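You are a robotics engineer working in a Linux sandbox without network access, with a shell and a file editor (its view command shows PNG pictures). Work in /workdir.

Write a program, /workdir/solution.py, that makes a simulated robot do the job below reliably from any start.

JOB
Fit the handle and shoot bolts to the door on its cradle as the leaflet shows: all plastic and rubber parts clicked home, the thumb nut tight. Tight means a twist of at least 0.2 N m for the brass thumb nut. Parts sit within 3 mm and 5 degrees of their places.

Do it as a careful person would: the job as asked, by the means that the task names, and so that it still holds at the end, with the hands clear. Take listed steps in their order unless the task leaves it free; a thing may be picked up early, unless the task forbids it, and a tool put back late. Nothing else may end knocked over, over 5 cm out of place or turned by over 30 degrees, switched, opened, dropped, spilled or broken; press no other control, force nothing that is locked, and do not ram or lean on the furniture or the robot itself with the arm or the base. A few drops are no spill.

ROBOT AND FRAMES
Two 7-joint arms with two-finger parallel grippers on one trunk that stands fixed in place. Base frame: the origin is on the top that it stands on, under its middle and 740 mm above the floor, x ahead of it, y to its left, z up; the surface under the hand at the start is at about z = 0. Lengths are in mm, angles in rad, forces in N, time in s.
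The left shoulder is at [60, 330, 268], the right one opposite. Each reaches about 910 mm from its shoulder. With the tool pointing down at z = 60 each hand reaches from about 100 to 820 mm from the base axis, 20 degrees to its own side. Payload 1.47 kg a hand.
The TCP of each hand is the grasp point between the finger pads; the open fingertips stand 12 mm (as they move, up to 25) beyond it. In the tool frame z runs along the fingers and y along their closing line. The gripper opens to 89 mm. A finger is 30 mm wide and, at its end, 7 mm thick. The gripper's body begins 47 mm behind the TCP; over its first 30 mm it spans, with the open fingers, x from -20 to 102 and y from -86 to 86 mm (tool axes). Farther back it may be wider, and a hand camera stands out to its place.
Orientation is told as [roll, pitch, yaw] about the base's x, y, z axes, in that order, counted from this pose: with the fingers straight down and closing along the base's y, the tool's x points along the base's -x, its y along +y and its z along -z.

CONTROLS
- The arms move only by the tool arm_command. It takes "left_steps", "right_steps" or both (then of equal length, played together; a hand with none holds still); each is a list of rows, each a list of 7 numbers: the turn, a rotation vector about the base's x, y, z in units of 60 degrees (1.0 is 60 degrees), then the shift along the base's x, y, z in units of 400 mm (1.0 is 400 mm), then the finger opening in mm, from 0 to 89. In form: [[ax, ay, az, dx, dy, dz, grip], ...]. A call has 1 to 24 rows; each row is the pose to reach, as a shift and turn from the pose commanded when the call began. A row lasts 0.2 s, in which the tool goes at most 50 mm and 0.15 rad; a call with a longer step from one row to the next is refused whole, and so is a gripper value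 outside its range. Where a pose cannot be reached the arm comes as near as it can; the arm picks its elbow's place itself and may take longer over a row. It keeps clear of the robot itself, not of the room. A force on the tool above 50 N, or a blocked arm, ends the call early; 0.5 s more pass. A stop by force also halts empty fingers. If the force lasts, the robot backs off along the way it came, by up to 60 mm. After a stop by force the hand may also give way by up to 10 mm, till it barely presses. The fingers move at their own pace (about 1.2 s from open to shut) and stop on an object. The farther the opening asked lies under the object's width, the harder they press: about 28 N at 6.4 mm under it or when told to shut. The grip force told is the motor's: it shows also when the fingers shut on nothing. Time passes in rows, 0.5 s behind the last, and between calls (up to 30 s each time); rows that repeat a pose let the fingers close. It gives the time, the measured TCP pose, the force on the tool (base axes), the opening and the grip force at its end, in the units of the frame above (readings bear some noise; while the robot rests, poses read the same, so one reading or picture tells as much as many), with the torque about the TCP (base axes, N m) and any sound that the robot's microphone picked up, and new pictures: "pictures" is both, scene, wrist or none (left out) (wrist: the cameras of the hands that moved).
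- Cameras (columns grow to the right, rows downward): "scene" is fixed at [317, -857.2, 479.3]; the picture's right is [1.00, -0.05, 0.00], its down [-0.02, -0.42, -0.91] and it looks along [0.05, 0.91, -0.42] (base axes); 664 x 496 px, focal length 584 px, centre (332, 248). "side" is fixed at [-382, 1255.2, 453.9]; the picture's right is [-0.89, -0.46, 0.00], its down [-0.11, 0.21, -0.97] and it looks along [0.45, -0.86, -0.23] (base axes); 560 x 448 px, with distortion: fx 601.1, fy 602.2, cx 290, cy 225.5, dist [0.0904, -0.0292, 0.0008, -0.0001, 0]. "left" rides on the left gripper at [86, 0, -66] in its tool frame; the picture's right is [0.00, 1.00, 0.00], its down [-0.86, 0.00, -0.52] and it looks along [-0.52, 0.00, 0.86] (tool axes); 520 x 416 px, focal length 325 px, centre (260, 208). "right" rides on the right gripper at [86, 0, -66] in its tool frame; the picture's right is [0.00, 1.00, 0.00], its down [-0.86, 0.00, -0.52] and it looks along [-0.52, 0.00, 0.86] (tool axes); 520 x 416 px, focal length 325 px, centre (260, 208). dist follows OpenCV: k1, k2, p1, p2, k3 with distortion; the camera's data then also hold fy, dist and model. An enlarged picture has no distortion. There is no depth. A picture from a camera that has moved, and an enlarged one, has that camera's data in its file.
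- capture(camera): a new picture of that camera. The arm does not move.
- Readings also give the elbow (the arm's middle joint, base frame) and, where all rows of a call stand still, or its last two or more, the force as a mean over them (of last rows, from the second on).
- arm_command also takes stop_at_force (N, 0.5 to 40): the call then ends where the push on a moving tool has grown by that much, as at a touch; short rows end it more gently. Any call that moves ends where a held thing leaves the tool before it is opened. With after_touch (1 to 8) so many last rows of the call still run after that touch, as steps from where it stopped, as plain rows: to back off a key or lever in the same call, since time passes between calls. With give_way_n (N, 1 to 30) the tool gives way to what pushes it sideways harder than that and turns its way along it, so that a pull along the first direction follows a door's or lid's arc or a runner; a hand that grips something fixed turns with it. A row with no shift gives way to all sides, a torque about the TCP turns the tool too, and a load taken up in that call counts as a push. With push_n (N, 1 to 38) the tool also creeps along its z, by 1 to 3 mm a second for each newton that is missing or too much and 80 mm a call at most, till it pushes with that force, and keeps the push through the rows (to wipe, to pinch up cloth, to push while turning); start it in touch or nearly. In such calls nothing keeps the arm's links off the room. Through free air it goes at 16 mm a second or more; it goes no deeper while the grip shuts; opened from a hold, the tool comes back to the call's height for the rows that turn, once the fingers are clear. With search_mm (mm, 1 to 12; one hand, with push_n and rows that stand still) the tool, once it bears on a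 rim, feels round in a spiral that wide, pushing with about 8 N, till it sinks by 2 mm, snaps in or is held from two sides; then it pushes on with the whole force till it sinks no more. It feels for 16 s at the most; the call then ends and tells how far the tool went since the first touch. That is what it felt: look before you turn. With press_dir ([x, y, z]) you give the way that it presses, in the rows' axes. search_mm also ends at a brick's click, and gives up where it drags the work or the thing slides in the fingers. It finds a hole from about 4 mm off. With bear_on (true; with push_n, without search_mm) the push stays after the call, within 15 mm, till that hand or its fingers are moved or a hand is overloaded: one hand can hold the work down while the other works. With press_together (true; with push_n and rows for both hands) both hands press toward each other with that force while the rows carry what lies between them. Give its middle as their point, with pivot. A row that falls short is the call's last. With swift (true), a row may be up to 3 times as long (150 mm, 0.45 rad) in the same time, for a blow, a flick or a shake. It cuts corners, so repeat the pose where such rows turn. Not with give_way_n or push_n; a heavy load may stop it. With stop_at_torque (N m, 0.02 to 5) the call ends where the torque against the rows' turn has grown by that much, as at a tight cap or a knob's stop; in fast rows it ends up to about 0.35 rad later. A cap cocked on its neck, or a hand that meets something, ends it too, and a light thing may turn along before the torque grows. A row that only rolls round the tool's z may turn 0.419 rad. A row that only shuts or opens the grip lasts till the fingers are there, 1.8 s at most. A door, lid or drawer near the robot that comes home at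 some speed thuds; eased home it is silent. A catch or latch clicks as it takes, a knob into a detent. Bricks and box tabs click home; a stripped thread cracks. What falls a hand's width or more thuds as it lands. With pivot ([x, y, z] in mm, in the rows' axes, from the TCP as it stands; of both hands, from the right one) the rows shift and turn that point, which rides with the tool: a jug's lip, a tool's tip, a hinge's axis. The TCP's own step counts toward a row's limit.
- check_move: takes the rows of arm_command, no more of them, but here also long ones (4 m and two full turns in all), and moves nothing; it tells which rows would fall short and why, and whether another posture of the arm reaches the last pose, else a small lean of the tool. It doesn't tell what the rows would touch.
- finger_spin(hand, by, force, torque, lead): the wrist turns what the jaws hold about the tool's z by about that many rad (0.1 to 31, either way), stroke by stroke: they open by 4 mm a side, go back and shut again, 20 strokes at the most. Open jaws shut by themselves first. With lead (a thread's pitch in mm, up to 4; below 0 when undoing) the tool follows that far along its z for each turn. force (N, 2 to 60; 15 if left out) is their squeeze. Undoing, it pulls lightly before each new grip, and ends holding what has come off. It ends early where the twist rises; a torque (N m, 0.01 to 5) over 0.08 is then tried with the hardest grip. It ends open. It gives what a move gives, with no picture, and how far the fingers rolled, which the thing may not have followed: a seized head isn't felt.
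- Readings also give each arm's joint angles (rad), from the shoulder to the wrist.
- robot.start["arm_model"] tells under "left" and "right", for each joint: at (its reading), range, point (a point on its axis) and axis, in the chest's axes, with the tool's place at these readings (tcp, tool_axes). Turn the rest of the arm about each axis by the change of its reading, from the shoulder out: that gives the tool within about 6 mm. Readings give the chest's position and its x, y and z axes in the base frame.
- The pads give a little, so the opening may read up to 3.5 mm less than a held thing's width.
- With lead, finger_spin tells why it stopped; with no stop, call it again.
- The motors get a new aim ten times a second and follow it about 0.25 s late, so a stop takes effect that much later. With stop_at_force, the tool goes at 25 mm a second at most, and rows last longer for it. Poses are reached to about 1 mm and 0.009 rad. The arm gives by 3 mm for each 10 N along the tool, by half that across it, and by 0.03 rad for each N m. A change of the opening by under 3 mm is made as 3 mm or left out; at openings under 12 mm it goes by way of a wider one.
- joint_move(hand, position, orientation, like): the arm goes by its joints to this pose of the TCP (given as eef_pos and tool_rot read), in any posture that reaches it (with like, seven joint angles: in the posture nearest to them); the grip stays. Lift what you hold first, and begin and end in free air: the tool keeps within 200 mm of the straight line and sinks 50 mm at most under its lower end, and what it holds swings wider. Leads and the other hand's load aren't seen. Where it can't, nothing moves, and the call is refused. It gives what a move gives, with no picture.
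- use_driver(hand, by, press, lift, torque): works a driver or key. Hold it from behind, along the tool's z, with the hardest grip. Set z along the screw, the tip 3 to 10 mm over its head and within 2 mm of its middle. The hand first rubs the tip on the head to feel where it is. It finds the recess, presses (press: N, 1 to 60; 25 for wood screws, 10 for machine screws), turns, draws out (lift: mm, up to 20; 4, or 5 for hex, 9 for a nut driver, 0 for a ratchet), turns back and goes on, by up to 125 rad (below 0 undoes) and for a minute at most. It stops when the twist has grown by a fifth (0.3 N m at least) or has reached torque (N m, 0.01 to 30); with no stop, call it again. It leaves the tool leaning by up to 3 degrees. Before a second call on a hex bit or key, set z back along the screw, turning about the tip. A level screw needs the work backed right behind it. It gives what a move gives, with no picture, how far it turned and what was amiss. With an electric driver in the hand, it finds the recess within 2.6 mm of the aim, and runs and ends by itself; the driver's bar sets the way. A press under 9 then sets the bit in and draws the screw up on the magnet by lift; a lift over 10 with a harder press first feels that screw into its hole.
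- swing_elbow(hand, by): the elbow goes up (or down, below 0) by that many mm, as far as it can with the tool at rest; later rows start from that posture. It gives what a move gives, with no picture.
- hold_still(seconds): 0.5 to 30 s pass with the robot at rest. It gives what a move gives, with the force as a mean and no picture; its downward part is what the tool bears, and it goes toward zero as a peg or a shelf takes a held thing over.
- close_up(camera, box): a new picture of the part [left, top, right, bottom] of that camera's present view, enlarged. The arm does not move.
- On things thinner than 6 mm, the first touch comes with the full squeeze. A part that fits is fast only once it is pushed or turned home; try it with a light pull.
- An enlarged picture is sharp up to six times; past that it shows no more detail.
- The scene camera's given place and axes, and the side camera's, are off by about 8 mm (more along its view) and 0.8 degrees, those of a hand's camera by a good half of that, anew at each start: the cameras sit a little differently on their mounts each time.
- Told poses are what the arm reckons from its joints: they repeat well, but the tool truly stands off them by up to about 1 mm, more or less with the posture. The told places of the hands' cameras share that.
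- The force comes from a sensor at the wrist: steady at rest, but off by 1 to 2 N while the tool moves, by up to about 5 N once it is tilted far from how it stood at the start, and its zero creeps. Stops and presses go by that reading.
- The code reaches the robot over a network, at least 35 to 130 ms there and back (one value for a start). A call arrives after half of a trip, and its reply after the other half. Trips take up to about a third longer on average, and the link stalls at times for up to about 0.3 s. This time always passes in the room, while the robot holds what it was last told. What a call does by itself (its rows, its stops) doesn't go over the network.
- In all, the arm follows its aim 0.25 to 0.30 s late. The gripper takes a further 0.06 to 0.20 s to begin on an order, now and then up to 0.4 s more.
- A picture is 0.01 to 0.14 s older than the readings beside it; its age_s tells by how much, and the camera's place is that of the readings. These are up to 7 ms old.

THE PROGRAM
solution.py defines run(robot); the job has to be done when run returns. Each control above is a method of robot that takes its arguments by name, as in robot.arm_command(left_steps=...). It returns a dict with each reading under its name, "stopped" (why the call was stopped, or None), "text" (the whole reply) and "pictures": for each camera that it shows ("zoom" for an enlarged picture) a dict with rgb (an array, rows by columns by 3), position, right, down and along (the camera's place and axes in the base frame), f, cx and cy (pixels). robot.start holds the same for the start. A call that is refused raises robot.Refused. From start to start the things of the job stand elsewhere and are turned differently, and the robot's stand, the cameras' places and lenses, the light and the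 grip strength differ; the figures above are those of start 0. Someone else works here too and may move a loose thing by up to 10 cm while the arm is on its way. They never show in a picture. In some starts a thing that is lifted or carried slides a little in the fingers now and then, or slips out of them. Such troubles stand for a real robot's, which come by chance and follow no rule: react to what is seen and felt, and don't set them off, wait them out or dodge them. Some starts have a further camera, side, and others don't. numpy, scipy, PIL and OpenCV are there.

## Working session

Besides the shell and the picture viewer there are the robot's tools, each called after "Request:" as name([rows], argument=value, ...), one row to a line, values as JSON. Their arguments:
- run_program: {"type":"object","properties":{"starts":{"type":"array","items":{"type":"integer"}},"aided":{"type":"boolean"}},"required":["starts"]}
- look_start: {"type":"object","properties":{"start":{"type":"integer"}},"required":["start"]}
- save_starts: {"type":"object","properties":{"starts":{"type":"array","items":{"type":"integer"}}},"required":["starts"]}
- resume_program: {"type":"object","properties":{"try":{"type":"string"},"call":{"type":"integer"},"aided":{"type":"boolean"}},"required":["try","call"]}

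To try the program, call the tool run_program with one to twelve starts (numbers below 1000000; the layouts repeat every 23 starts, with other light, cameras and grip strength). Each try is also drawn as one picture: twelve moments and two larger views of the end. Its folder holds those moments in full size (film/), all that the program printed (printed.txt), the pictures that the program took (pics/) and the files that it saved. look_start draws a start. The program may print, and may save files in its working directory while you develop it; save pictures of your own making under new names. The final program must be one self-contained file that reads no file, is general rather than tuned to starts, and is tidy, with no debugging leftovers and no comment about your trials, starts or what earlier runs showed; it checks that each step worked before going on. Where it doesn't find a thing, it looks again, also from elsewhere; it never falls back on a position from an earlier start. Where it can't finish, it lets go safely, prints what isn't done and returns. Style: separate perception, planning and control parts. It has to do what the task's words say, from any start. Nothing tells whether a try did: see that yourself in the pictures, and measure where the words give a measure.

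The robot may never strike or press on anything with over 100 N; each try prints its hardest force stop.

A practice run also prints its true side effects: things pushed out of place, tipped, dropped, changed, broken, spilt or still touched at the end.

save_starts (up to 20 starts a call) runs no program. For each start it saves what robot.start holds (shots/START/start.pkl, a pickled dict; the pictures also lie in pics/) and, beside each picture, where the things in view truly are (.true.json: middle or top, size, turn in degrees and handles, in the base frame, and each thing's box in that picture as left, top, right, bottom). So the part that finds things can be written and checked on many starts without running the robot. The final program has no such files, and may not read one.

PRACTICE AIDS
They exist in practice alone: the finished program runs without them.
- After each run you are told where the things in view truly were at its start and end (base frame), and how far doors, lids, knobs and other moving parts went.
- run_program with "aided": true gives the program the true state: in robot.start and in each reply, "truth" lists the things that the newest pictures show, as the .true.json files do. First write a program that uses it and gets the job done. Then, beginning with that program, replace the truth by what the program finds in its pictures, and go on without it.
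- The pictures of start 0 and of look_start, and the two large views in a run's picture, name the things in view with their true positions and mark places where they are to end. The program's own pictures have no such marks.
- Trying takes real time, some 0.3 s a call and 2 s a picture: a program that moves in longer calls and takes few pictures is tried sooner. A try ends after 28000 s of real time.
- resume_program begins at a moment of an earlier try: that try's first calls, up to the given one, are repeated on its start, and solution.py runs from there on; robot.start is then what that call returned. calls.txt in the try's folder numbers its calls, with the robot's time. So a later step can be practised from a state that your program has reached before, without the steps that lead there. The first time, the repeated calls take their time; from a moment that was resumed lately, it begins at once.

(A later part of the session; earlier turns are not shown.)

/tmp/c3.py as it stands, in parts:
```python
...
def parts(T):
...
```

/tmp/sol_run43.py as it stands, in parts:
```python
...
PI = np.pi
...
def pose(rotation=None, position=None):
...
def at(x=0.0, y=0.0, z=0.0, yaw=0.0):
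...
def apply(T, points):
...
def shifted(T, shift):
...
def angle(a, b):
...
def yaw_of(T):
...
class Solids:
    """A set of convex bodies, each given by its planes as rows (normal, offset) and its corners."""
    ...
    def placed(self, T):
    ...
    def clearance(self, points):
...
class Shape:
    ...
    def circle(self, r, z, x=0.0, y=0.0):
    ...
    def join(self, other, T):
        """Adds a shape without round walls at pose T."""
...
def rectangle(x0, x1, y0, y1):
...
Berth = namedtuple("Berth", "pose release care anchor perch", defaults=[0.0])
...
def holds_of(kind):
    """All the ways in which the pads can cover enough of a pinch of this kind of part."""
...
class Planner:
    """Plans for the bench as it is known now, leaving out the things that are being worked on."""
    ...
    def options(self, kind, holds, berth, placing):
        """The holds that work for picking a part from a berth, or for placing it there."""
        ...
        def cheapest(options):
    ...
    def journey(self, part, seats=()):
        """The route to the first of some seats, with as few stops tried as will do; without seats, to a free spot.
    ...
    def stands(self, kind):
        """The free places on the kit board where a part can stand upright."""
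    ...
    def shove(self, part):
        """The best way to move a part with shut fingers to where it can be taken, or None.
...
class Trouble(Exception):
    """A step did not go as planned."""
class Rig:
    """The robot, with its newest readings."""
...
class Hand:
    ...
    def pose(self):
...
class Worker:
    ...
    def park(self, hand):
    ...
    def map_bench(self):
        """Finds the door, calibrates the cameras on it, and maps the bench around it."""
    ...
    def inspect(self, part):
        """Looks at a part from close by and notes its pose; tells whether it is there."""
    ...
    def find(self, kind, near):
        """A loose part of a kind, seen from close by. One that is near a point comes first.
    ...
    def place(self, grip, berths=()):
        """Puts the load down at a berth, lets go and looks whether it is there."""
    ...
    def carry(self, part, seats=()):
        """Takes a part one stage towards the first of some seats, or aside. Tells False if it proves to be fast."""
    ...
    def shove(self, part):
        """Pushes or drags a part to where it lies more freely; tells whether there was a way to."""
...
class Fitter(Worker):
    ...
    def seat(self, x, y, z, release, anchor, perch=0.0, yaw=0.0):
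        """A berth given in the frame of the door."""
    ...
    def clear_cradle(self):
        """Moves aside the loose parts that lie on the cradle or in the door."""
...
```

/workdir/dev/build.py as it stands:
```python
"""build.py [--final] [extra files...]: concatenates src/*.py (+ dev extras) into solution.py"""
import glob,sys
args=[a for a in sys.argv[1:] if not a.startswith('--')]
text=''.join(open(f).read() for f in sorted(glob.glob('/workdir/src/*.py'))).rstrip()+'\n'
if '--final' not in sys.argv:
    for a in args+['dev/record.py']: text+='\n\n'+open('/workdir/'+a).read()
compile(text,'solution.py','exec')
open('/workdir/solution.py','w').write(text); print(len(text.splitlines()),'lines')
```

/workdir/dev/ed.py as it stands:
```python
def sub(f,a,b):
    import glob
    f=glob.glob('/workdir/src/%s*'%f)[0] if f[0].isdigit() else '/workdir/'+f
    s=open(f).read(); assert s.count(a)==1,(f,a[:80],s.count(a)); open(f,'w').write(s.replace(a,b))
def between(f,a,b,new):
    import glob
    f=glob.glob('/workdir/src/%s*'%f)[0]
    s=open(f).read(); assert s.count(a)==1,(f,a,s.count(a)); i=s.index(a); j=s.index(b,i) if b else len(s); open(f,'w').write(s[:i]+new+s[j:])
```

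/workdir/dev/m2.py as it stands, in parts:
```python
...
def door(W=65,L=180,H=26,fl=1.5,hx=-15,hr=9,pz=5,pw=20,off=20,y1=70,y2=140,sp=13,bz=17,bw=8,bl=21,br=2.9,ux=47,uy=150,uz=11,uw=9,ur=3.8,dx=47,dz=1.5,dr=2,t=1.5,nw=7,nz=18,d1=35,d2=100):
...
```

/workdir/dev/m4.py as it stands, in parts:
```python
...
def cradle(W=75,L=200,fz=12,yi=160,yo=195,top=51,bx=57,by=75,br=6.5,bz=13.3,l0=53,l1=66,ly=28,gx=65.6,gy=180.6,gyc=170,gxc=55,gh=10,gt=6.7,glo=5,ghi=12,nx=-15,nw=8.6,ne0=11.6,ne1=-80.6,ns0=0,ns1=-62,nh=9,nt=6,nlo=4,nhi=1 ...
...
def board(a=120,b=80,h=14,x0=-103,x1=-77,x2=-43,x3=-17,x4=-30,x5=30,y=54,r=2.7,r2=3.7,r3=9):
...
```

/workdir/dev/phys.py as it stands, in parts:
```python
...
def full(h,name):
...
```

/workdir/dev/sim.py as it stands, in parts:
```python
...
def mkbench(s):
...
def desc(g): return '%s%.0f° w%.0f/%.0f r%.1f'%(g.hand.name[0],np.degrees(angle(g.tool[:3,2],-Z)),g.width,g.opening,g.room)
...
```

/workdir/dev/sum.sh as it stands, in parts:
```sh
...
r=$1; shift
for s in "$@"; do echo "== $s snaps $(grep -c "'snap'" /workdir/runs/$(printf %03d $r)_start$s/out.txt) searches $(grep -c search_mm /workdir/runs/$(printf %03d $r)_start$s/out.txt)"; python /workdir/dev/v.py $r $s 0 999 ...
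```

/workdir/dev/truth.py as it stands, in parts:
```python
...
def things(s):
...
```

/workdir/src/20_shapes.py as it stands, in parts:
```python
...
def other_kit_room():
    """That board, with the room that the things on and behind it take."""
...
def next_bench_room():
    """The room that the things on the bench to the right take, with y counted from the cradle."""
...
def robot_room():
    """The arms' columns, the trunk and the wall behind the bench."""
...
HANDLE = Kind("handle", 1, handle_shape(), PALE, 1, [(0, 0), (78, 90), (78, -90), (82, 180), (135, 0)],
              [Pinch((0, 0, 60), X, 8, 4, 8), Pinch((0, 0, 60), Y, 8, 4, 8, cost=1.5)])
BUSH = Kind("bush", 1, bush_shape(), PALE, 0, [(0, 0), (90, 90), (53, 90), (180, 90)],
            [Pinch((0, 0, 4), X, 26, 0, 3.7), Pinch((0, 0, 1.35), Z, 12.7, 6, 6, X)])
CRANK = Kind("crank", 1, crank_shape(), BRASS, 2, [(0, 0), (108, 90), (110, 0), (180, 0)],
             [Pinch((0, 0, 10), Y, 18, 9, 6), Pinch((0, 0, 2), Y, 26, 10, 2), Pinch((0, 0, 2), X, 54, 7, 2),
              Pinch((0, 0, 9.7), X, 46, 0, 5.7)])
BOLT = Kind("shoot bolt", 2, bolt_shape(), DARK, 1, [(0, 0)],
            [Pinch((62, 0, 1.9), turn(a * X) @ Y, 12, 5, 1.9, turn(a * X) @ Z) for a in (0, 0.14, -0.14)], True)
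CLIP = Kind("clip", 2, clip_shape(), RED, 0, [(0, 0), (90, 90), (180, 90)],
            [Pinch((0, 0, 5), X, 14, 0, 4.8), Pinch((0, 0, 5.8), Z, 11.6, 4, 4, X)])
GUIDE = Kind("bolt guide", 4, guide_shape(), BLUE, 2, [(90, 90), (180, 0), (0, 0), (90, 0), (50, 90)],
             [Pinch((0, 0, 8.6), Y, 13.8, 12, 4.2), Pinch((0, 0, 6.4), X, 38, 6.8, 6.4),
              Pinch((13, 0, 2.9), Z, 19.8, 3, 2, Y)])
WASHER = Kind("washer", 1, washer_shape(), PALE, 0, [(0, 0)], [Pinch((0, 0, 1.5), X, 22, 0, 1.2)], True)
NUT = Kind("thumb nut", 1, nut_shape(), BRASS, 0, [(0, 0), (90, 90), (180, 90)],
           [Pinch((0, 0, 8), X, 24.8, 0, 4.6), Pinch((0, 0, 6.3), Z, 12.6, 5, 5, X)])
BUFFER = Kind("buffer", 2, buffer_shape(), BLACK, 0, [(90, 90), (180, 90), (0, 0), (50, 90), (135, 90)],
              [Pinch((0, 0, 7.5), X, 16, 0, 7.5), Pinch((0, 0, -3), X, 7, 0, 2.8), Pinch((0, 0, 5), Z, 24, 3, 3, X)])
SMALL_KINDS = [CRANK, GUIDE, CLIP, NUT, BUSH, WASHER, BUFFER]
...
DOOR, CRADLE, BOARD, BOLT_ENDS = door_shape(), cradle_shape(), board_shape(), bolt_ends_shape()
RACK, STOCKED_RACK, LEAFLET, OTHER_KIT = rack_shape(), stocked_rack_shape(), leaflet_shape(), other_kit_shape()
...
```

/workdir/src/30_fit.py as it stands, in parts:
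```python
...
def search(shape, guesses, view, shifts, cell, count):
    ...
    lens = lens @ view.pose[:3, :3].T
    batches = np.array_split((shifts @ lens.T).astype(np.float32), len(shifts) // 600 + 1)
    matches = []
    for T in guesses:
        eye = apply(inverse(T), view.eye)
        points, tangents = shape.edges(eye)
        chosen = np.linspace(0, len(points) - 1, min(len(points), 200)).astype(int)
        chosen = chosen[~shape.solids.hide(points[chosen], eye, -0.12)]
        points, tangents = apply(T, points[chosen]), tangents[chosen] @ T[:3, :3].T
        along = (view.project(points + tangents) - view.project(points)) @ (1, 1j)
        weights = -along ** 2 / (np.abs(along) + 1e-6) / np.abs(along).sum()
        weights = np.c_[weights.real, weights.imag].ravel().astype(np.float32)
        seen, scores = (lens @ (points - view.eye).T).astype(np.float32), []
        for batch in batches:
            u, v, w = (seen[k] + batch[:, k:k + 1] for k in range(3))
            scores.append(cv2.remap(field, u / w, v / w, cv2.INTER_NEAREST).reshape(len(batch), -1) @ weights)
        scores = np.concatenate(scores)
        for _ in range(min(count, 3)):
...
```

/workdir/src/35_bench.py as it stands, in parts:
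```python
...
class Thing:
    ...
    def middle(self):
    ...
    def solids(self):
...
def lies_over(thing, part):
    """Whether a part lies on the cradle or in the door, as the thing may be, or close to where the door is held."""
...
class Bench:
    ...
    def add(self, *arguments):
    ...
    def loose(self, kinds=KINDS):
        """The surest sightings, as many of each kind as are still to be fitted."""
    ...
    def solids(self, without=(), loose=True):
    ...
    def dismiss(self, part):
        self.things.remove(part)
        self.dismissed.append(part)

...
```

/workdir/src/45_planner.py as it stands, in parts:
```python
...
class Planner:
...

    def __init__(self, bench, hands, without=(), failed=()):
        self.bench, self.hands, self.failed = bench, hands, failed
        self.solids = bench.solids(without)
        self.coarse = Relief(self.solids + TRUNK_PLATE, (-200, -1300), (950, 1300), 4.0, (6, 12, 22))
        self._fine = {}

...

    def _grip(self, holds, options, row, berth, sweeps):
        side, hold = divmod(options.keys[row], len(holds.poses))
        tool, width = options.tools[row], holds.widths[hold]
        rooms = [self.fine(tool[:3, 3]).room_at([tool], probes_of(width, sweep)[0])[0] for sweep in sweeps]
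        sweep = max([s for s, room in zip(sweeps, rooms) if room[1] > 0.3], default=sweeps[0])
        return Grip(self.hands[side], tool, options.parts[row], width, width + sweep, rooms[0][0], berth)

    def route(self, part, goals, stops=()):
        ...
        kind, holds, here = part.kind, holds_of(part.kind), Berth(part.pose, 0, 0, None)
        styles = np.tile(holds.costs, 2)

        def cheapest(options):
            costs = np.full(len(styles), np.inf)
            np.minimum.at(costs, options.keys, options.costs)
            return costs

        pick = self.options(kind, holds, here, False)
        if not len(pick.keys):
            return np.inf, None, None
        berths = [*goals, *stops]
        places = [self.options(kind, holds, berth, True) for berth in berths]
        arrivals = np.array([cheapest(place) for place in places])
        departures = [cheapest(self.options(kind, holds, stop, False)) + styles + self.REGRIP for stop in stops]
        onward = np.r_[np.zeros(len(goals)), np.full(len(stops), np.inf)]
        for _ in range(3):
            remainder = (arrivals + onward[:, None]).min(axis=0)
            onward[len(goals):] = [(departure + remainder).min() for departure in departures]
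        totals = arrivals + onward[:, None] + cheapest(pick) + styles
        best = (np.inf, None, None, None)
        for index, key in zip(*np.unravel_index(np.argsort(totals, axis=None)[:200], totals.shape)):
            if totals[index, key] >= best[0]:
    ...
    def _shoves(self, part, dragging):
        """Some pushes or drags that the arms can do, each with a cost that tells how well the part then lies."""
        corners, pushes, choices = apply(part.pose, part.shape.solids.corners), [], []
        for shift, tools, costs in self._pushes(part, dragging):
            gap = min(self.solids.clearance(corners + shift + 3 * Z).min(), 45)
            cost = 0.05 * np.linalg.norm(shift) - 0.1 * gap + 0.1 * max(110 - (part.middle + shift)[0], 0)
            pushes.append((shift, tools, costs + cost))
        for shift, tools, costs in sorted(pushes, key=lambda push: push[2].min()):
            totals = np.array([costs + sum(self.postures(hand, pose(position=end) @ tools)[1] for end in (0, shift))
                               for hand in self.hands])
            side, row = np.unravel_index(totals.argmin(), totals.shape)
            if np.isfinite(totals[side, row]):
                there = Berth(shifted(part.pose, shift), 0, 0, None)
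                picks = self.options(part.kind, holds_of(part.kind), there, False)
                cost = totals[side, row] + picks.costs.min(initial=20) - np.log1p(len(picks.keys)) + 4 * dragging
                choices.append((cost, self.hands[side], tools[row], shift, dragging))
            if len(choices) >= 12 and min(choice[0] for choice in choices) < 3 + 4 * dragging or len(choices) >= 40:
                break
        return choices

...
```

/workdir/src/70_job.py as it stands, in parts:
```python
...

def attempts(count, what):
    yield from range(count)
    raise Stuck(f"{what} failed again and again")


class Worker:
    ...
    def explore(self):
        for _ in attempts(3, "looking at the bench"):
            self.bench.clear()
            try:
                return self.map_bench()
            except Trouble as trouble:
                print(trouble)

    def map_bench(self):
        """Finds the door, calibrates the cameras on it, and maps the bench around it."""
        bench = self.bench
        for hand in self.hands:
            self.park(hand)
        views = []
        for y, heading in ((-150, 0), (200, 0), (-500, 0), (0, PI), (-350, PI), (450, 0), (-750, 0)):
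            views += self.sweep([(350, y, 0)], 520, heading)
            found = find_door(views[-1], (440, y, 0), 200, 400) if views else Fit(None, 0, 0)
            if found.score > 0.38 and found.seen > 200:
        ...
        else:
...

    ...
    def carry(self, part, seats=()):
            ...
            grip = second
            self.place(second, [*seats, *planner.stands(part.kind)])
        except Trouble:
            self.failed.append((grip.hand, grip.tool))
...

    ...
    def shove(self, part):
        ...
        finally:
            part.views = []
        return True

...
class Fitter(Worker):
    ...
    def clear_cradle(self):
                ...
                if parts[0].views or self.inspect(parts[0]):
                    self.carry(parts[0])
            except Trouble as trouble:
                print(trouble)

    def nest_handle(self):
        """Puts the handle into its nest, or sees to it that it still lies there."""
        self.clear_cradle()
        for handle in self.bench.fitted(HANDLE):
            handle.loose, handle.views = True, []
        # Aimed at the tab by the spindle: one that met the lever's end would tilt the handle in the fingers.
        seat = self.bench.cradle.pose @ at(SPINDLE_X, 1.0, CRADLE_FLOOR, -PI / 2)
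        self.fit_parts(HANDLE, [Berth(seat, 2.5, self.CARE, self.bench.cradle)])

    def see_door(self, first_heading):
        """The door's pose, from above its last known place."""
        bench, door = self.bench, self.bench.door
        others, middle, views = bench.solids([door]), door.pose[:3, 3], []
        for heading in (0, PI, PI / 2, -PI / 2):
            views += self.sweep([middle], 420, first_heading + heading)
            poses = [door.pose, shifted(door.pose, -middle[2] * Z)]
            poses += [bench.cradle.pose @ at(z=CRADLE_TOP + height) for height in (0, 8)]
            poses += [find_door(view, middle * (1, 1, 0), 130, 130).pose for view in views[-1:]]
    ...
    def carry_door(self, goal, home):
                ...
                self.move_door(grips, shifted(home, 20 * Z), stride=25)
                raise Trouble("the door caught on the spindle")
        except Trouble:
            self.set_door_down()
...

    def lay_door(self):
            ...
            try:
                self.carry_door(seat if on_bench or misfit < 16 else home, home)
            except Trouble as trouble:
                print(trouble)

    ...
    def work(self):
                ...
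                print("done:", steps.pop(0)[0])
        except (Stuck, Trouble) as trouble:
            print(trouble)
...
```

```bash
cd /workdir/dev && cat > t34.py <<'EOF'
from sim import *
import matplotlib; matplotlib.use('Agg')
EOF
python t34.py 2>&1 | tail -1; cat > t34.py <<'EOF'
from sim import *
im=np.full((1150,1500,3),255,np.uint8)
rows=[]
for s in range(23):
    b,R=mkbench(s); c=b.cradle.pose[:3,3]
    print(s,'cradle',c[:2],'board',(b.board.pose[:3,3]-c)[:2].round(),'door',(b.door.pose[:3,3]-c)[:2].round(),'rack',([t for t in b.things if t.shape is RACK][0].pose[:3,3]-c)[:2].round(),round(np.degrees(yaw_of([t for t in b.things if t.shape is RACK][0].pose))),'handle',(b.loose([HANDLE])[0].middle-c)[:2].round(),'crank',(b.loose([CRANK])[0].middle-c)[:2].round())
    for p in b.loose():
        if p.kind in (BOLT,WASHER): continue
        m=p.middle; col=np.hypot(m[0]-60,abs(m[1])-330); tr=np.hypot(m[0],m[1])
        rows.append((s,p.kind.name,m.round().astype(int).tolist(),round(col),round(tr),round(np.degrees(angle(p.pose[:3,2],Z)))))
        color={HANDLE:(128,128,128),CRANK:(0,160,200),GUIDE:(255,0,0),CLIP:(0,0,255),NUT:(0,200,200),BUSH:(200,200,200),BUFFER:(0,0,0)}[p.kind]
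        cv2.circle(im,(int(900-(m[1]-c[1])*1),int(500-(m[0]-c[0]))-100),4,color,-1)
        cv2.circle(im,(int(600-m[1]),int(1120-m[0]*.7)) if 0 else (int(600-m[1]*.9),int(1130-m[0]*.6)),3,color,-1) if 0 else None
cv2.rectangle(im,(700,325),(1100,475),(0,128,0))
cv2.imwrite('/tmp/a.png',im[:720,350:1450])
print('near column',sorted(rows,key=lambda r:r[3])[:22])
print('near trunk',sorted(rows,key=lambda r:r[4])[:14])
import collections
print(collections.Counter((r[1],r[5]) for r in rows))
print('x',sorted(r[2][0] for r in rows)[:10],sorted(r[2][0] for r in rows)[-10:])
EOF
python t34.py
```

```text
ModuleNotFoundError: No module named 'matplotlib'
0 cradle [274.5 125. ] board [  30. -301.] door [170. -15.] rack [120. 287.] 0 handle [ 50. 386.] crank [-48. 291.]
1 cradle [ 274.5 -175. ] board [  46. -315.] door [166.   9.] rack [-80. 284.] 20 handle [106. 289.] crank [ 22. 397.]
2 cradle [274.5  25. ] board [  68. -317.] door [166.   9.] rack [  8. 260.] -1 handle [268. 338.] crank [-146.   20.]
3 cradle [274.5  75. ] board [  68. -298.] door [166.   2.] rack [-25. 326.] -8 handle [266. 409.] crank [282. 304.]
4 cradle [ 274.5 -375. ] board [  46. -315.] door [168.  18.] rack [ 38. 324.] 6 handle [190. 284.] crank [-142.  151.]
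5 cradle [ 274.5 -375. ] board [  46. -315.] door [176.  27.] rack [ -8. 286.] -1 handle [194. 330.] crank [-206.  274.]
6 cradle [274.5  25. ] board [  28. -313.] door [170.  -2.] rack [ 38. 270.] -4 handle [212. 247.] crank [-150.  210.]
7 cradle [274.5 125. ] board [  46. -315.] door [166.  17.] rack [ 66. 299.] 17 handle [228. 427.] crank [334. 280.]
8 cradle [ 274.5 -375. ] board [  46. -315.] door [174. -33.] rack [-87. 275.] -3 handle [366. 310.] crank [154. 350.]
9 cradle [274.5 -75. ] board [  -6. -308.] door [172. -18.] rack [ 21. 271.] -7 handle [174. 291.] crank [-166.  260.]
10 cradle [ 274.5 -375. ] board [  46. -315.] door [176.  41.] rack [ 51. 324.] 1 handle [248. 419.] crank [-188.  315.]
11 cradle [274.5 -75. ] board [  32. -305.] door [178.  31.] rack [-90. 280.] 0 handle [294. 323.] crank [-38. 380.]
12 cradle [274.5 125. ] board [  46. -315.] door [176.   0.] rack [ 54. 316.] -2 handle [228. 394.] crank [232. 263.]
13 cradle [ 274.5 -175. ] board [  46. -315.] door [168.   2.] rack [ 22. 328.] -6 handle [194. 304.] crank [-178.   29.]
14 cradle [274.5  25. ] board [  36. -296.] door [174.  40.] rack [ 62. 286.] 3 handle [278. 293.] crank [-22. 377.]
15 cradle [274.5 125. ] board [  46. -315.] door [170. -11.] rack [ 74. 267.] -3 handle [-18. 363.] crank [206. 440.]
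16 cradle [ 274.5 -375. ] board [  46. -315.] door [176.   9.] rack [ 10. 280.] -3 handle [184. 326.] crank [-102.  374.]
17 cradle [274.5 125. ] board [  46. -315.] door [180.   3.] rack [ -8. 279.] -1 handle [216. 290.] crank [ 38. 376.]
18 cradle [ 274.5 -375. ] board [  62. -334.] door [176.   0.] rack [ 26. 285.] -14 handle [208. 336.] crank [188. 254.]
19 cradle [274.5 125. ] board [  88. -330.] door [160.  26.] rack [121. 299.] -7 handle [294. 333.] crank [-68. 337.]
20 cradle [224.5  75. ] board [  46. -315.] door [170.  32.] rack [ 46. 275.] -1 handle [330. 381.] crank [ 54. 373.]
21 cradle [ 274.5 -175. ] board [  46. -315.] door [166.   3.] rack [ 48. 263.] -6 handle [326. 243.] crank [-130.  184.]
22 cradle [274.5  25. ] board [  46. -315.] door [156.  23.] rack [ 18. 278.] 1 handle [310. 307.] crank [ 44. 375.]
near column [(21, 'bolt guide', [169, -310, 7], 111, 353, 90), (6, 'crank', [124, 235, 8], 115, 266, 0), (1, 'bolt guide', [168, -372, 7], 116, 408, 90), (15, 'bolt guide', [114, -225, 7], 118, 252, 90), (3, 'clip', [175, -301, 6], 119, 348, 0), (12, 'bolt guide', [121, -223, 7], 123, 254, 90), (7, 'bolt guide', [100, -213, 7], 124, 235, 90), (2, 'clip', [172, -275, 6], 125, 324, 0), (21, 'clip', [158, -411, 6], 127, 440, 0), (4, 'crank', [132, -224, 8], 128, 260, 0), (17, 'bolt guide', [121, -215, 7], 130, 247, 90), (9, 'bolt guide', [151, -235, 7], 132, 279, 90), (20, 'clip', [18, -204, 6], 133, 205, 0), (11, 'bolt guide', [96, -459, 7], 134, 469, 90), (13, 'clip', [156, -236, 7], 134, 283, 90), (7, 'clip', [195, -297, 6], 139, 355, 0), (8, 'buffer', [123, -454, 8], 139, 470, 90), (20, 'clip', [61, -190, 6], 140, 200, 0), (14, 'clip', [204, -323, 20], 144, 382, 0), (22, 'bolt guide', [168, -426, 7], 144, 458, 90), (18, 'bolt guide', [125, -460, 7],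 145, 477, 90), (20, 'bush', [187, -401, 6], 145, 442, 0)]
near trunk [(14, 'buffer', [59, -57, 8], 273, 82, 90), (15, 'bolt guide', [85, -2, 7], 329, 85, 90), (19, 'bolt guide', [46, -92, 7], 238, 103, 90), (10, 'crank', [86, -60, 8], 271, 105, 0), (3, 'bolt guide', [112, -7, 7], 327, 112, 90), (0, 'buffer', [116, 16, 8], 319, 117, 90), (2, 'bolt guide', [101, -63, 7], 270, 119, 90), (5, 'crank', [68, -101, 8], 229, 122, 0), (12, 'buffer', [121, -20, 8], 316, 123, 90), (15, 'bolt guide', [104, 67, 7], 267, 124, 90), (19, 'bolt guide', [90, 87, 7], 245, 125, 90), (0, 'bolt guide', [81, -98, 7], 233, 127, 90), (17, 'bolt guide', [32, -126, 7], 206, 130, 90), (12, 'bolt guide', [114, 64, 7], 271, 131, 90)]
Counter({('bolt guide', 90): 89, ('clip', 0): 45, ('buffer', 90): 43, ('crank', 0): 23, ('thumb nut', 0): 23, ('handle', 0): 23, ('bush', 0): 22, ('bolt guide', 180): 2, ('buffer', 180): 2, ('bolt guide', 0): 1, ('clip', 90): 1, ('bush', 34): 1, ('buffer', 108): 1})
x [18, 20, 32, 35, 42, 46, 47, 48, 59, 59] [584, 587, 589, 597, 597, 600, 603, 608, 616, 640]
```

```bash
cd /workdir/dev && cat > mc.py <<'EOF'
"""mc.py SEED N: random parts in the hard zones"""
from sim import *
rng=np.random.default_rng(int(sys.argv[1]))
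def scene(cx,cy):
    b,R=mkbench(21)
    for t in list(b.things):
        if t.kind or t.shape is RACK: b.things.remove(t)
    b.cradle.pose=at(cx,cy); b.board.pose=at(cx+46,cy-315); b.door.pose=at(cx+170,cy+10); b.add(RACK,at(cx+30,cy+290))
    b.foreign=robot_room()+next_bench_room().placed(at(y=cy))+LEAFLET.solids.placed(at(cx+275,cy))+other_kit_room().placed(at(cx+40,cy+550))
    return b,Rig(R)
def picks(b,rig,p):
    return Planner(b,rig.hands,[p]).options(p.kind,holds_of(p.kind),Berth(p.pose,0,0,None),False).costs.min(initial=99)
def chain(b,rig,p):
    T=p.pose; out=''
    for hop in range(3):
        sh=Planner(b,rig.hands,[p]).shove(p)
        if not sh: out+=' NONE'; break
        p.pose=shifted(p.pose,sh[2]); c=picks(b,rig,p); out+=' %s%s%s c%.0f'%(sh[0].name[0],'D'*sh[3],sh[2][:2].round().astype(int).tolist(),c)
        if c<99: break
    else: out+=' NONE'
    p.pose=T; return out
def sample():
    while True:
        cx,cy=[(274.5,-375),(274.5,-275),(274.5,-175),(274.5,-75),(274.5,25),(274.5,125),(224.5,75),(224.5,-25)][rng.integers(8)]
        k=[GUIDE,GUIDE,GUIDE,GUIDE,CLIP,CLIP,BUFFER,BUFFER,NUT,BUSH,CRANK][rng.integers(11)]
        b,rig=scene(cx,cy); S=b.solids()
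        for _ in range(200):
            x,y=rng.uniform(15,200),rng.uniform(cy-480,cy+(400 if k is CRANK else 100))
            col=np.hypot(x-60,abs(y)-330); tr=np.hypot(x,y)
            if col<110 or tr<80 or (col>135 and tr>105): continue
            T=at(x,y,0,rng.uniform(0,2*PI))@k.rests[0]
            if S.clearance(apply(T,k.shape.solids.corners)+Z).min()>10: return b,rig,b.add(k.shape,T,k,1.0)
if __name__=='__main__':
  for n in range(int(sys.argv[2])):
    b,rig,p=sample(); off=picks(b,rig,p); home=b.door.pose; b.door.pose=b.cradle.pose@at(z=52); on=picks(b,rig,p); out=''
    if on==99:
        out=' | on:'+chain(b,rig,p)
        if off==99: b.door.pose=home; out+=' | off:'+chain(b,rig,p)
    m=p.middle
    print(n,b.cradle.pose[:2,3],p.kind.name,m[:2].round(),'yaw%.0f col%.0f tr%.0f off %.1f on %.1f'%(np.degrees(yaw_of(p.pose)),np.hypot(m[0]-60,abs(m[1])-330),np.hypot(*m[:2]),off,on),out,flush=True)
EOF
export OMP_NUM_THREADS=1 OPENBLAS_NUM_THREADS=1; (timeout 560 python mc.py 1 300 > /tmp/m1.txt 2>&1 &) ; timeout 560 python mc.py 2 300 > /tmp/m2.txt 2>&1; sleep 3; wc -l /tmp/m1.txt /tmp/m2.txt; grep -h "on 99" /tmp/m1.txt /tmp/m2.txt
```

```text
  300 /tmp/m1.txt
  300 /tmp/m2.txt
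  600 total
6 [ 274.5 -375. ] buffer [ 174. -347.] yaw170 col116 tr388 off 4.3 on 99.0  | on: NONE
7 [274.5  25. ] bolt guide [ 16. -80.] yaw-101 col253 tr82 off 99.0 on 99.0  | on: l[90, 0] c0 | off: l[126, 34] c0
11 [ 274.5 -275. ] buffer [ 170. -334.] yaw131 col110 tr375 off 6.2 on 99.0  | on: NONE
22 [224.5  75. ] bolt guide [80. 33.] yaw24 col298 tr86 off 2.4 on 99.0  | on: l[0, 60] c1
23 [274.5 125. ] bolt guide [ 94. -21.] yaw-12 col311 tr96 off 3.3 on 99.0  | on: r[16, 58] c2
26 [274.5 -75. ] buffer [81. -7.] yaw-68 col324 tr81 off 5.1 on 99.0  | on: l[0, -130] c0
36 [ 274.5 -375. ] bolt guide [ 161. -276.] yaw171 col115 tr320 off 6.3 on 99.0  | on: rD[0, 130] c0
43 [ 274.5 -275. ] bolt guide [ 163. -382.] yaw-71 col116 tr416 off 5.7 on 99.0  | on: rD[0, -130] c0
49 [224.5 -25. ] buffer [87.  6.] yaw120 col325 tr87 off 4.3 on 99.0  | on: l[0, 90] c1
54 [ 274.5 -275. ] bolt guide [ 163. -375.] yaw15 col112 tr408 off 5.2 on 99.0  | on: rD[0, -130] c0
79 [274.5 -75. ] bolt guide [ 159. -252.] yaw-166 col127 tr298 off 99.0 on 99.0  | on: rD[-23, 87] c1 | off: r[-16, 58] c2
83 [224.5  75. ] bolt guide [84. -6.] yaw-144 col325 tr84 off 4.2 on 99.0  | on: l[0, -130] c1
84 [274.5 -75. ] buffer [96. 14.] yaw53 col318 tr96 off 4.0 on 99.0  | on: r[35, -20] c1
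88 [224.5 -25. ] bolt guide [  94. -221.] yaw-17 col114 tr241 off 99.0 on 99.0  | on: rD[0, 90] c2 | off: rD[0, 60] c2
97 [ 274.5 -375. ] bolt guide [ 156. -417.] yaw-102 col129 tr445 off 2.3 on 99.0  | on: r[-23, -87] c0
105 [ 274.5 -375. ] buffer [ 174. -322.] yaw7 col114 tr366 off 3.3 on 99.0  | on: NONE
111 [ 274.5 -175. ] bolt guide [ 111. -217.] yaw47 col124 tr244 off 1.6 on 99.0  | on: l[0, 60] c2
118 [274.5 -75. ] bolt guide [ 168. -270.] yaw63 col123 tr318 off 99.0 on 99.0  | on: rD[-34, 126] c2 | off: r[0, 90] c0
122 [224.5  75. ] clip [ 78. -24.] yaw-23 col307 tr82 off 5.3 on 99.0  | on: l[0, 130] c1
123 [224.5  75. ] bolt guide [ 70. -45.] yaw78 col285 tr84 off 99.0 on 99.0  | on: lD[16, -58] c1 | off: l[35, 20] c3
126 [ 274.5 -375. ] crank [ 163. -384.] yaw-60 col116 tr417 off 4.7 on 99.0  | on: rD[-34, -126] c1
130 [ 274.5 -275. ] clip [ 168. -397.] yaw-1 col127 tr431 off 4.9 on 99.0  | on: r[-23, -87] c0
136 [ 274.5 -275. ] clip [ 177. -381.] yaw2 col128 tr420 off 4.6 on 99.0  | on: rD[-23, -87] c1
139 [224.5  75. ] buffer [102.  17.] yaw-121 col316 tr103 off 3.7 on 99.0  | on: l[0, 90] c3
142 [ 274.5 -275. ] bolt guide [ 163. -269.] yaw98 col120 tr314 off 3.3 on 99.0  | on: rD[-23, 87] c1
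144 [ 274.5 -375. ] bolt guide [ 170. -377.] yaw-120 col120 tr413 off 3.4 on 99.0  | on: rD[-34, -126] c0
145 [ 274.5 -375. ] crank [ 171. -323.] yaw102 col111 tr365 off 3.7 on 99.0  | on: NONE
158 [ 274.5 -375. ] bolt guide [ 167. -377.] yaw62 col117 tr412 off 4.9 on 99.0  | on: rD[-34, -126] c0
159 [ 274.5 -375. ] thumb nut [ 159. -275.] yaw53 col113 tr318 off 5.5 on 99.0  | on: rD[-23, 87] c2
175 [224.5  75. ] bolt guide [ 115. -228.] yaw-36 col116 tr255 off 5.8 on 99.0  | on: rD[-23, 87] c2
176 [ 274.5 -275. ] buffer [ 174. -376.] yaw-137 col123 tr414 off 5.1 on 99.0  | on: r[0, 20] c99 NONE
192 [ 274.5 -275. ] crank [ 157. -387.] yaw127 col113 tr418 off 7.7 on 99.0  | on: rD[-34, -126] c0
194 [224.5 -25. ] buffer [97. 10.] yaw161 col322 tr98 off 2.7 on 99.0  | on: l[0, 90] c3
197 [ 274.5 -275. ] crank [24. 79.] yaw175 col254 tr83 off 99.0 on 99.0  | on: r[90, 0] c0 | off: r[90, 0] c0
205 [274.5  25. ] bolt guide [ 103. -216.] yaw134 col122 tr239 off 99.0 on 99.0  | on: l[-20, 35] c2 | off: l[28, 28] c2
217 [ 274.5 -275. ] bolt guide [ 159. -418.] yaw-104 col132 tr447 off 5.9 on 99.0  | on: r[-20, -35] c1
222 [274.5 -75. ] bolt guide [ 169. -312.] yaw-109 col110 tr354 off 99.0 on 99.0  | on: r[-34, -126] c2 | off: r[-34, -126] c2
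229 [ 274.5 -375. ] bolt guide [ 148. -397.] yaw-176 col111 tr424 off 4.4 on 99.0  | on: rD[-23, -87] c2
233 [ 274.5 -375. ] clip [ 169. -385.] yaw-100 col122 tr420 off 3.6 on 99.0  | on: rD[-34, -126] c0
246 [ 274.5 -375. ] bush [ 173. -284.] yaw-52 col122 tr332 off 3.8 on 99.0  | on: rD[0, 130] c0
252 [ 274.5 -375. ] crank [ 160. -399.] yaw134 col122 tr430 off 4.2 on 99.0  | on: rD[-45, -78] c1
261 [ 274.5 -375. ] thumb nut [ 167. -397.] yaw-78 col126 tr431 off 3.0 on 99.0  | on: r[0, -90] c1
269 [ 274.5 -375. ] clip [ 179. -374.] yaw139 col127 tr414 off 2.7 on 99.0  | on: rD[-34, -126] c1
277 [ 274.5 -275. ] bolt guide [ 165. -381.] yaw-33 col117 tr415 off 6.4 on 99.0  | on: rD[-34, -126] c0
282 [ 274.5 -275. ] bolt guide [ 140. -244.] yaw-47 col118 tr281 off 2.8 on 99.0  | on: rD[0, 40] c4
284 [ 274.5 -375. ] bolt guide [ 138. -423.] yaw-78 col121 tr445 off 2.7 on 99.0  | on: r[-16, -58] c1
286 [ 274.5 -375. ] bolt guide [ 169. -297.] yaw41 col113 tr342 off 6.3 on 99.0  | on: rD[0, 130] c2
288 [224.5  75. ] bolt guide [ 69. -58.] yaw80 col272 tr91 off 99.0 on 99.0  | on: lD[20, -35] c1 | off: l[28, 28] c2
293 [ 274.5 -175. ] buffer [ 163. -270.] yaw176 col119 tr315 off 4.1 on 99.0  | on: rD[9, 130] c1
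295 [ 274.5 -375. ] bolt guide [ 165. -370.] yaw139 col112 tr405 off 3.6 on 99.0  | on: rD[-34, -126] c0
2 [224.5 -25. ] crank [  50. -201.] yaw-176 col130 tr207 off 99.0 on 99.0  | on: r[42, 42] c2 | off: r[64, 64] c1
5 [224.5 -25. ] bolt guide [  98. -222.] yaw-137 col115 tr243 off 99.0 on 99.0  | on: rD[-23, 87] c2 | off: rD[0, 90] c1
7 [ 274.5 -375. ] buffer [ 175. -395.] yaw19 col132 tr432 off 2.9 on 99.0  | on: r[0, -60] c5
8 [224.5  75. ] crank [ 86. -12.] yaw-70 col319 tr87 off 5.4 on 99.0  | on: l[0, -130] c1
16 [224.5  75. ] bolt guide [  19. -218.] yaw-80 col119 tr219 off 99.0 on 99.0  | on: r[78, 45] c1 | off: r[78, 45] c1
17 [ 274.5 -175. ] bush [ 166. -257.] yaw137 col128 tr305 off 2.7 on 99.0  | on: r[0, 90] c2
21 [ 274.5 -275. ] clip [ 172. -309.] yaw-122 col114 tr354 off 3.5 on 99.0  | on: NONE
26 [ 274.5 -375. ] buffer [ 168. -377.] yaw-91 col118 tr413 off 3.9 on 99.0  | on: r[0, 20] c99 NONE
28 [ 274.5 -175. ] bolt guide [ 169. -358.] yaw21 col113 tr396 off 99.0 on 99.0  | on: rD[-34, -126] c0 | off: rD[-34, -126] c0
38 [224.5 -25. ] bolt guide [83. 34.] yaw-172 col297 tr90 off 1.8 on 99.0  | on: l[0, 60] c1
43 [224.5 -25. ] bolt guide [ 65. -51.] yaw55 col279 tr82 off 4.4 on 99.0  | on: lD[0, -40] c2
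46 [ 274.5 -275. ] bush [ 174. -304.] yaw-142 col117 tr350 off 3.3 on 99.0  | on: NONE
49 [224.5 -25. ] bolt guide [ 115. -223.] yaw-86 col120 tr251 off 99.0 on 99.0  | on: rD[-16, 58] c3 | off: rD[-16, 58] c3
50 [ 274.5 -375. ] bolt guide [ 158. -275.] yaw4 col112 tr317 off 7.1 on 99.0  | on: rD[0, 130] c0
58 [ 274.5 -175. ] buffer [ 170. -343.] yaw-78 col111 tr382 off 99.0 on 99.0  | on: r[-5, 19] c99 NONE | off: l[-10, -39] c8
76 [274.5 125. ] bolt guide [16. 80.] yaw15 col254 tr82 off 6.1 on 99.0  | on: r[90, 0] c0
83 [ 274.5 -175. ] bolt guide [ 149. -264.] yaw49 col111 tr303 off 3.2 on 99.0  | on: rD[0, 90] c3
88 [224.5  75. ] bolt guide [ 109. -216.] yaw49 col124 tr242 off 5.6 on 99.0  | on: l[-16, 58] c2
100 [ 274.5 -375. ] bolt guide [ 151. -416.] yaw79 col125 tr443 off 2.6 on 99.0  | on: r[-23, -87] c1
102 [ 274.5 -175. ] bolt guide [  39. -205.] yaw-104 col127 tr209 off 99.0 on 99.0  | on: r[78, 45] c1 | off: r[78, 45] c1
103 [ 274.5 -275. ] clip [ 167. -298.] yaw14 col112 tr342 off 3.5 on 99.0  | on: rD[0, 60] c6
106 [ 274.5 -175. ] thumb nut [ 170. -333.] yaw134 col110 tr374 off 99.0 on 99.0  | on: r[-5, 19] c99 NONE | off: lD[-34, 126] c1
110 [ 274.5 -375. ] thumb nut [ 156. -390.] yaw82 col113 tr420 off 4.5 on 99.0  | on: rD[-16, -58] c2
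125 [ 274.5 -175. ] buffer [ 166. -371.] yaw-44 col113 tr407 off 99.0 on 99.0  | on: r[0, -90] c1 | off: r[0, -90] c1
130 [224.5 -25. ] bolt guide [80. -5.] yaw-106 col325 tr80 off 3.6 on 99.0  | on: rD[0, -90] c1
136 [ 274.5 -275. ] clip [ 174. -273.] yaw-47 col127 tr323 off 2.0 on 99.0  | on: rD[-23, 87] c2
142 [224.5  75. ] bolt guide [ 26. -82.] yaw-177 col250 tr86 off 99.0 on 99.0  | on: l[58, -16] c1 | off: rD[52, -30] c0
143 [224.5 -25. ] buffer [  86. -221.] yaw-114 col112 tr238 off 99.0 on 99.0  | on: r[-20, 0] c5 | off: r[-20, 0] c5
161 [224.5 -25. ] bolt guide [ 87. -17.] yaw105 col314 tr89 off 5.1 on 99.0  | on: l[0, 130] c1
168 [ 274.5 -375. ] bolt guide [ 169. -382.] yaw-131 col121 tr418 off 4.0 on 99.0  | on: rD[-34, -126] c0
172 [ 274.5 -375. ] thumb nut [ 164. -401.] yaw178 col126 tr433 off 3.0 on 99.0  | on: r[0, -90] c1
174 [224.5 -25. ] bolt guide [ 17. -82.] yaw-8 col252 tr83 off 99.0 on 99.0  | on: l[58, -16] c1 | off: l[90, 0] c0
182 [ 274.5 -175. ] bolt guide [ 169. -278.] yaw-66 col121 tr325 off 4.1 on 99.0  | on: rD[-34, 126] c1
186 [274.5 -75. ] bolt guide [ 140. -245.] yaw-10 col117 tr282 off 5.4 on 99.0  | on: r[-23, 87] c2
196 [ 274.5 -275. ] bolt guide [ 166. -362.] yaw29 col111 tr398 off 4.8 on 99.0  | on: rD[0, -130] c1
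199 [274.5  25. ] crank [133. 237.] yaw37 col118 tr272 off 4.5 on 99.0  | on: lD[0, -60] c4
202 [ 274.5 -375. ] clip [ 178. -283.] yaw-125 col127 tr335 off 3.2 on 99.0  | on: rD[-23, 87] c3
208 [224.5 -25. ] crank [120. 234.] yaw-62 col113 tr263 off 99.0 on 99.0  | on: lD[-23, -87] c4 | off: lD[-23, -87] c4
214 [ 274.5 -375. ] bolt guide [ 162. -386.] yaw-139 col116 tr418 off 4.2 on 99.0  | on: rD[-34, -126] c0
237 [ 274.5 -275. ] clip [ 179. -383.] yaw-177 col130 tr423 off 4.4 on 99.0  | on: rD[-45, -78] c1
247 [ 274.5 -275. ] bolt guide [ 172. -372.] yaw-116 col120 tr410 off 9.4 on 99.0  | on: rD[-34, -126] c0
256 [224.5  75. ] buffer [ 93. -14.] yaw13 col317 tr94 off 4.4 on 99.0  | on: r[0, 130] c1
269 [ 274.5 -275. ] thumb nut [ 169. -309.] yaw-134 col111 tr352 off 3.8 on 99.0  | on: NONE
272 [224.5 -25. ] bush [79. 21.] yaw-163 col309 tr82 off 3.7 on 99.0  | on: lD[0, 90] c1
273 [224.5  75. ] bolt guide [92. 18.] yaw42 col313 tr94 off 2.1 on 99.0  | on: l[0, 90] c2
274 [ 274.5 -375. ] clip [ 174. -335.] yaw-22 col114 tr377 off 3.1 on 99.0  | on: NONE
283 [224.5  75. ] bolt guide [ 102. -217.] yaw-31 col121 tr240 off 99.0 on 99.0  | on: rD[-16, 58] c3 | off: rD[0, 40] c3
287 [274.5 -75. ] bolt guide [ 172. -277.] yaw-110 col124 tr327 off 99.0 on 99.0  | on: rD[0, 130] c2 | off: rD[-45, 78] c1
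290 [ 274.5 -375. ] crank [ 157. -393.] yaw126 col116 tr424 off 4.9 on 99.0  | on: rD[-23, -87] c1
293 [224.5 -25. ] bolt guide [ 96. -26.] yaw-73 col306 tr99 off 2.0 on 99.0  | on: r[0, -90] c1
```

```bash
cd /workdir/dev && cat > t35.py <<'EOF'
from sim import *
import re
for d in sorted(glob.glob('../runs/0[34][0-9]_start*')):
    run,s=int(d[8:11]),int(d.split('start')[1])
    if run<37 or run in(38,42,44): continue
    txt=open(d+'/out.txt').read(); i=txt.find('== carry_door')
    if i<0: continue
    line=[l for l in txt[:i].splitlines() if l.startswith('  scan')][-1]
    seen=[(m[0],m[1].strip(),float(m[2]),np.array(eval(m[3]))) for m in re.findall(r'[:;] (\??)([a-z ]+) ([\d.]+) (\[[^\]]*\])',line)]
    b,R=mkbench(s%23); out=[]
    for p in b.loose(SMALL_KINDS):
        if lies_over(b.cradle,p): continue
        m=p.middle; col=np.hypot(m[0]-60,abs(m[1])-330)
        hit=[x for x in seen if x[1]==p.kind.name and np.linalg.norm(x[3][:2]-m[:2])<15]
        if not hit or hit[0][0] or col<135: out.append('%s%s col%.0f %s'%(p.kind.name,m[:2].round().astype(int).tolist(),col,'MISSED' if not hit else hit[0][0]+'%.2f'%hit[0][2]))
    print(run,s,s%23,'; '.join(out))
EOF
python t35.py
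```

```text
37 26 3 clip[175, -301] col119 0.76
37 28 5 buffer[531, -685] col590 MISSED
37 29 6 crank[124, 235] col115 0.61
37 30 7 bolt guide[100, -213] col124 0.72
37 31 8 bush[65, -691] col361 MISSED; washer[410, -636] col465 MISSED
37 33 10 bolt guide[589, -652] col619 MISSED; washer[410, -636] col465 MISSED
39 34 11 bolt guide[96, -459] col134 0.73
39 35 12 bolt guide[121, -223] col123 0.59
39 36 13 bolt guide[551, -548] col537 MISSED; clip[156, -236] col134 0.55
39 37 14 buffer[503, -421] col452 MISSED
39 38 15 bolt guide[114, -225] col118 0.52; bush[168, -58] col293 MISSED
39 39 16 bush[252, -599] col330 MISSED
40 40 17 bolt guide[121, -215] col130 0.67
40 41 18 washer[426, -655] col489 MISSED; buffer[556, -718] col630 MISSED
40 42 19 
40 46 0 
40 47 1 bolt guide[168, -372] col116 0.65
40 48 2 clip[172, -275] col125 0.80
41 41 18 
41 42 19 
41 49 3 clip[175, -301] col119 0.83
41 50 4 crank[132, -224] col128 0.65
41 51 5 
41 52 6 crank[124, 235] col115 0.68
43 52 6 crank[124, 235] col115 0.65
43 53 7 bolt guide[100, -213] col124 0.74
43 54 8 bolt guide[69, -749] col419 MISSED; bush[65, -691] col361 MISSED
43 55 9 bolt guide[151, -235] col132 0.69
43 56 10 bolt guide[589, -652] col619 MISSED; thumb nut[92, -665] col337 ?0.36
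43 57 11 bolt guide[96, -459] col134 0.65
43 58 12 bolt guide[121, -223] col123 0.50
43 59 13 clip[156, -236] col134 0.61
43 60 14 
43 61 15 bolt guide[114, -225] col118 0.72
43 62 16 
43 63 17 bolt guide[121, -215] col130 0.74
```

```bash
cd /workdir/dev && cat > e54.py <<'EOF'
from ed import *
sub('30','''        points, tangents = apply(T, points[chosen]), tangents[chosen] @ T[:3, :3].T
        along =''','''        if not len(chosen):  # the camera would be inside the shape
            continue
        points, tangents = apply(T, points[chosen]), tangents[chosen] @ T[:3, :3].T
        along =''')
sub('35','''        self.things.remove(part)
''','''        self.things = [t for t in self.things if t is not part]
''')
sub('45','''without=(), failed=()):
        self.bench, self.hands, self.failed = bench, hands, failed
        self.solids = bench.solids(without)
''','''without=(), failed=(), foreseen=None):
        self.bench, self.hands, self.failed = bench, hands, failed
        self.solids = bench.solids(without) + (foreseen or Solids())
''')
sub('45','''    def _grip(self, holds,''','''    def picks(self, kind, T):
        """The holds that work for picking a part that lies at a pose."""
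        return self.options(kind, holds_of(kind), Berth(T, 0, 0, None), False)

    def _grip(self, holds,''')
sub('45','''        pick = self.options(kind, holds, here, False)
''','''        pick = self.picks(kind, part.pose)
''')
sub('45','''                there = Berth(shifted(part.pose, shift), 0, 0, None)
                picks = self.options(part.kind, holds_of(part.kind), there, False)
''','''                picks = self.picks(part.kind, shifted(part.pose, shift))
''')
sub('45','''cheapest(self.options(kind, holds, stop, False)) + styles''','''cheapest(self.picks(kind, stop.pose)) + styles''')
sub('70','''def attempts(count, what):''','''SETBACKS = (Trouble, ArithmeticError, LookupError, ValueError, cv2.error)  # after these, a step is tried again


def attempts(count, what):''')
sub('70','''                return self.map_bench()
            except Trouble as''','''                return self.map_bench()
            except SETBACKS as''')
sub('70','''            self.place(second, [*seats, *planner.stands(part.kind)])
        except Trouble:''','''            self.place(second, [*seats, *planner.stands(part.kind)])
        except SETBACKS:''')
sub('70','''                part.views = []
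            except Trouble as trouble:''','''                part.views = []
            except SETBACKS as trouble:''')
sub('70','''                    self.carry(parts[0])
            except Trouble as trouble:
                print(trouble)
''','''                    self.carry(parts[0])
            except SETBACKS as trouble:
                print(trouble)

    def fetch_boxed_in(self, seat):
        """Moves aside the parts beside the cradle that could hardly be taken once the door lies at its seat."""
        bench = self.bench

        def boxed_in(part):
            if part not in bench.things or bench.cradle.solids.clearance(part.middle[None])[0] > 130:
                return False
            planner = Planner(bench, self.hands, [part, bench.door], foreseen=DOOR.solids.placed(seat))
            return planner.picks(part.kind, part.pose).costs.min(initial=np.inf) > 9

        for part in bench.loose(SMALL_KINDS):
            for _ in itertools.takewhile(lambda _: boxed_in(part), range(8)):
                try:
                    self.carry(part) if part.views else self.inspect(part)
                except SETBACKS as trouble:
                    print(trouble)
''')
sub('70','''                raise Trouble("the door caught on the spindle")
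        except Trouble:''','''                raise Trouble("the door caught on the spindle")
        except SETBACKS:''')
sub('70','''        self.clear_cradle()
        for attempt in''','''        self.clear_cradle()
        self.fetch_boxed_in(seat)
        for attempt in''')
sub('70','''misfit < 16 else home, home)
            except Trouble as''','''misfit < 16 else home, home)
            except SETBACKS as''')
sub('70','except (Stuck, Trouble) as','except (Stuck, *SETBACKS) as')
sub('70','''                self.park(hand)
            except Trouble as trouble:
                print(trouble)
        return''','''                self.park(hand)
            except SETBACKS as trouble:
                print(trouble)
        return''')
sub('70','''            for _ in itertools.takewhile(lambda _: boxed_in(part), range(8)):
                try:
                    self.carry(part) if part.views else self.inspect(part)
''','''            for _ in range(8):
                try:
                    if not boxed_in(part):
                        break
                    if part.views:
                        self.carry(part)
                    else:
                        self.inspect(part)
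''')
EOF
PYTHONPATH=. python e54.py; awk 'length>120' ../src/*.py; cat > t36.py <<'EOF'
from sim import *
for s in range(23):
    b,R=mkbench(s); rig=Rig(R); seat=b.cradle.pose@at(z=52); out=[]
    for p in b.loose(SMALL_KINDS):
        if lies_over(b.cradle,p): b.things.remove(p)
    for p in b.loose(SMALL_KINDS):
        if b.cradle.solids.clearance(p.middle[None])[0]>130: continue
        on=Planner(b,rig.hands,[p,b.door],foreseen=DOOR.solids.placed(seat)).picks(p.kind,p.pose).costs.min(initial=np.inf)
        if on>7:
            P=Planner(b,rig.hands,[p]); c,a,z=P.journey(p)
            out.append('%s%s on %.1f off %.1f -> %s'%(p.kind.name,p.middle[:2].round(),on,P.picks(p.kind,p.pose).costs.min(initial=np.inf),a and (round(c,1),desc(a),z.part[:2,3].round())))
    print(s,out,flush=True)
EOF
python t36.py
```

```text
0 []
1 ['bolt guide[ 339. -395.] on inf off inf -> None']
2 []
3 []
4 []
5 []
6 ["crank[124. 235.] on inf off 5.5 -> (np.float64(9.4), 'r25° w18/34 r7.0', array([112., 128.]))"]
7 []
8 []
9 ['bolt guide[ 151. -235.] on inf off inf -> None']
10 ['bolt guide[ 246. -587.] on inf off inf -> None']
11 []
12 ["buffer[121. -20.] on inf off 2.6 -> (np.float64(3.9), 'r30° w24/40 r2.0', array([ 396., -366.]))"]
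13 ["clip[ 156. -236.] on inf off 1.9 -> (np.float64(3.8), 'r25° w14/30 r2.0', array([ 190., -664.]))"]
14 []
15 ["bolt guide[85. -2.] on 8.3 off 6.3 -> (np.float64(10.9), 'r55° w38/54 r1.3', array([ 544., -211.]))"]
16 []
17 ['clip[ 293. -101.] on inf off inf -> None']
18 []
19 []
20 []
21 ["bolt guide[ 169. -310.] on inf off 6.4 -> (np.float64(8.5), 'r25° w20/27 r2.1', array([ 112., -109.]))"]
22 []
```

```bash
cd /workdir && python dev/build.py dev/trace.py; df -h /workdir | tail -1; cat dev/sum.sh
```

```text
2874 lines
/dev/vda        252G   13G   69G  16% /
#!/bin/bash
# sum.sh RUN starts: troubles only
r=$1; shift
for s in "$@"; do echo "== $s snaps $(grep -c "'snap'" /workdir/runs/$(printf %03d $r)_start$s/out.txt) searches $(grep -c search_mm /workdir/runs/$(printf %03d $r)_start$s/out.txt)"; python /workdir/dev/v.py $r $s 0 9999 0 | sed "s|'head pan, tilt': \[[^]]*\],* *||; s| {}||" | grep -v "STOP [0-9]* ([a-z]* hand): F *$\|< journey\|heard': 'snap'}\|done:\|< calibrate\|mount\|< try_twist\|finge\b\|search_mm\|joint_move REFUSED\|< placement\|== recover\|All steps\|left the tool *$" | cut -c1-150 | uniq -f1 -c | sed 's/^ *1 //'; done
```

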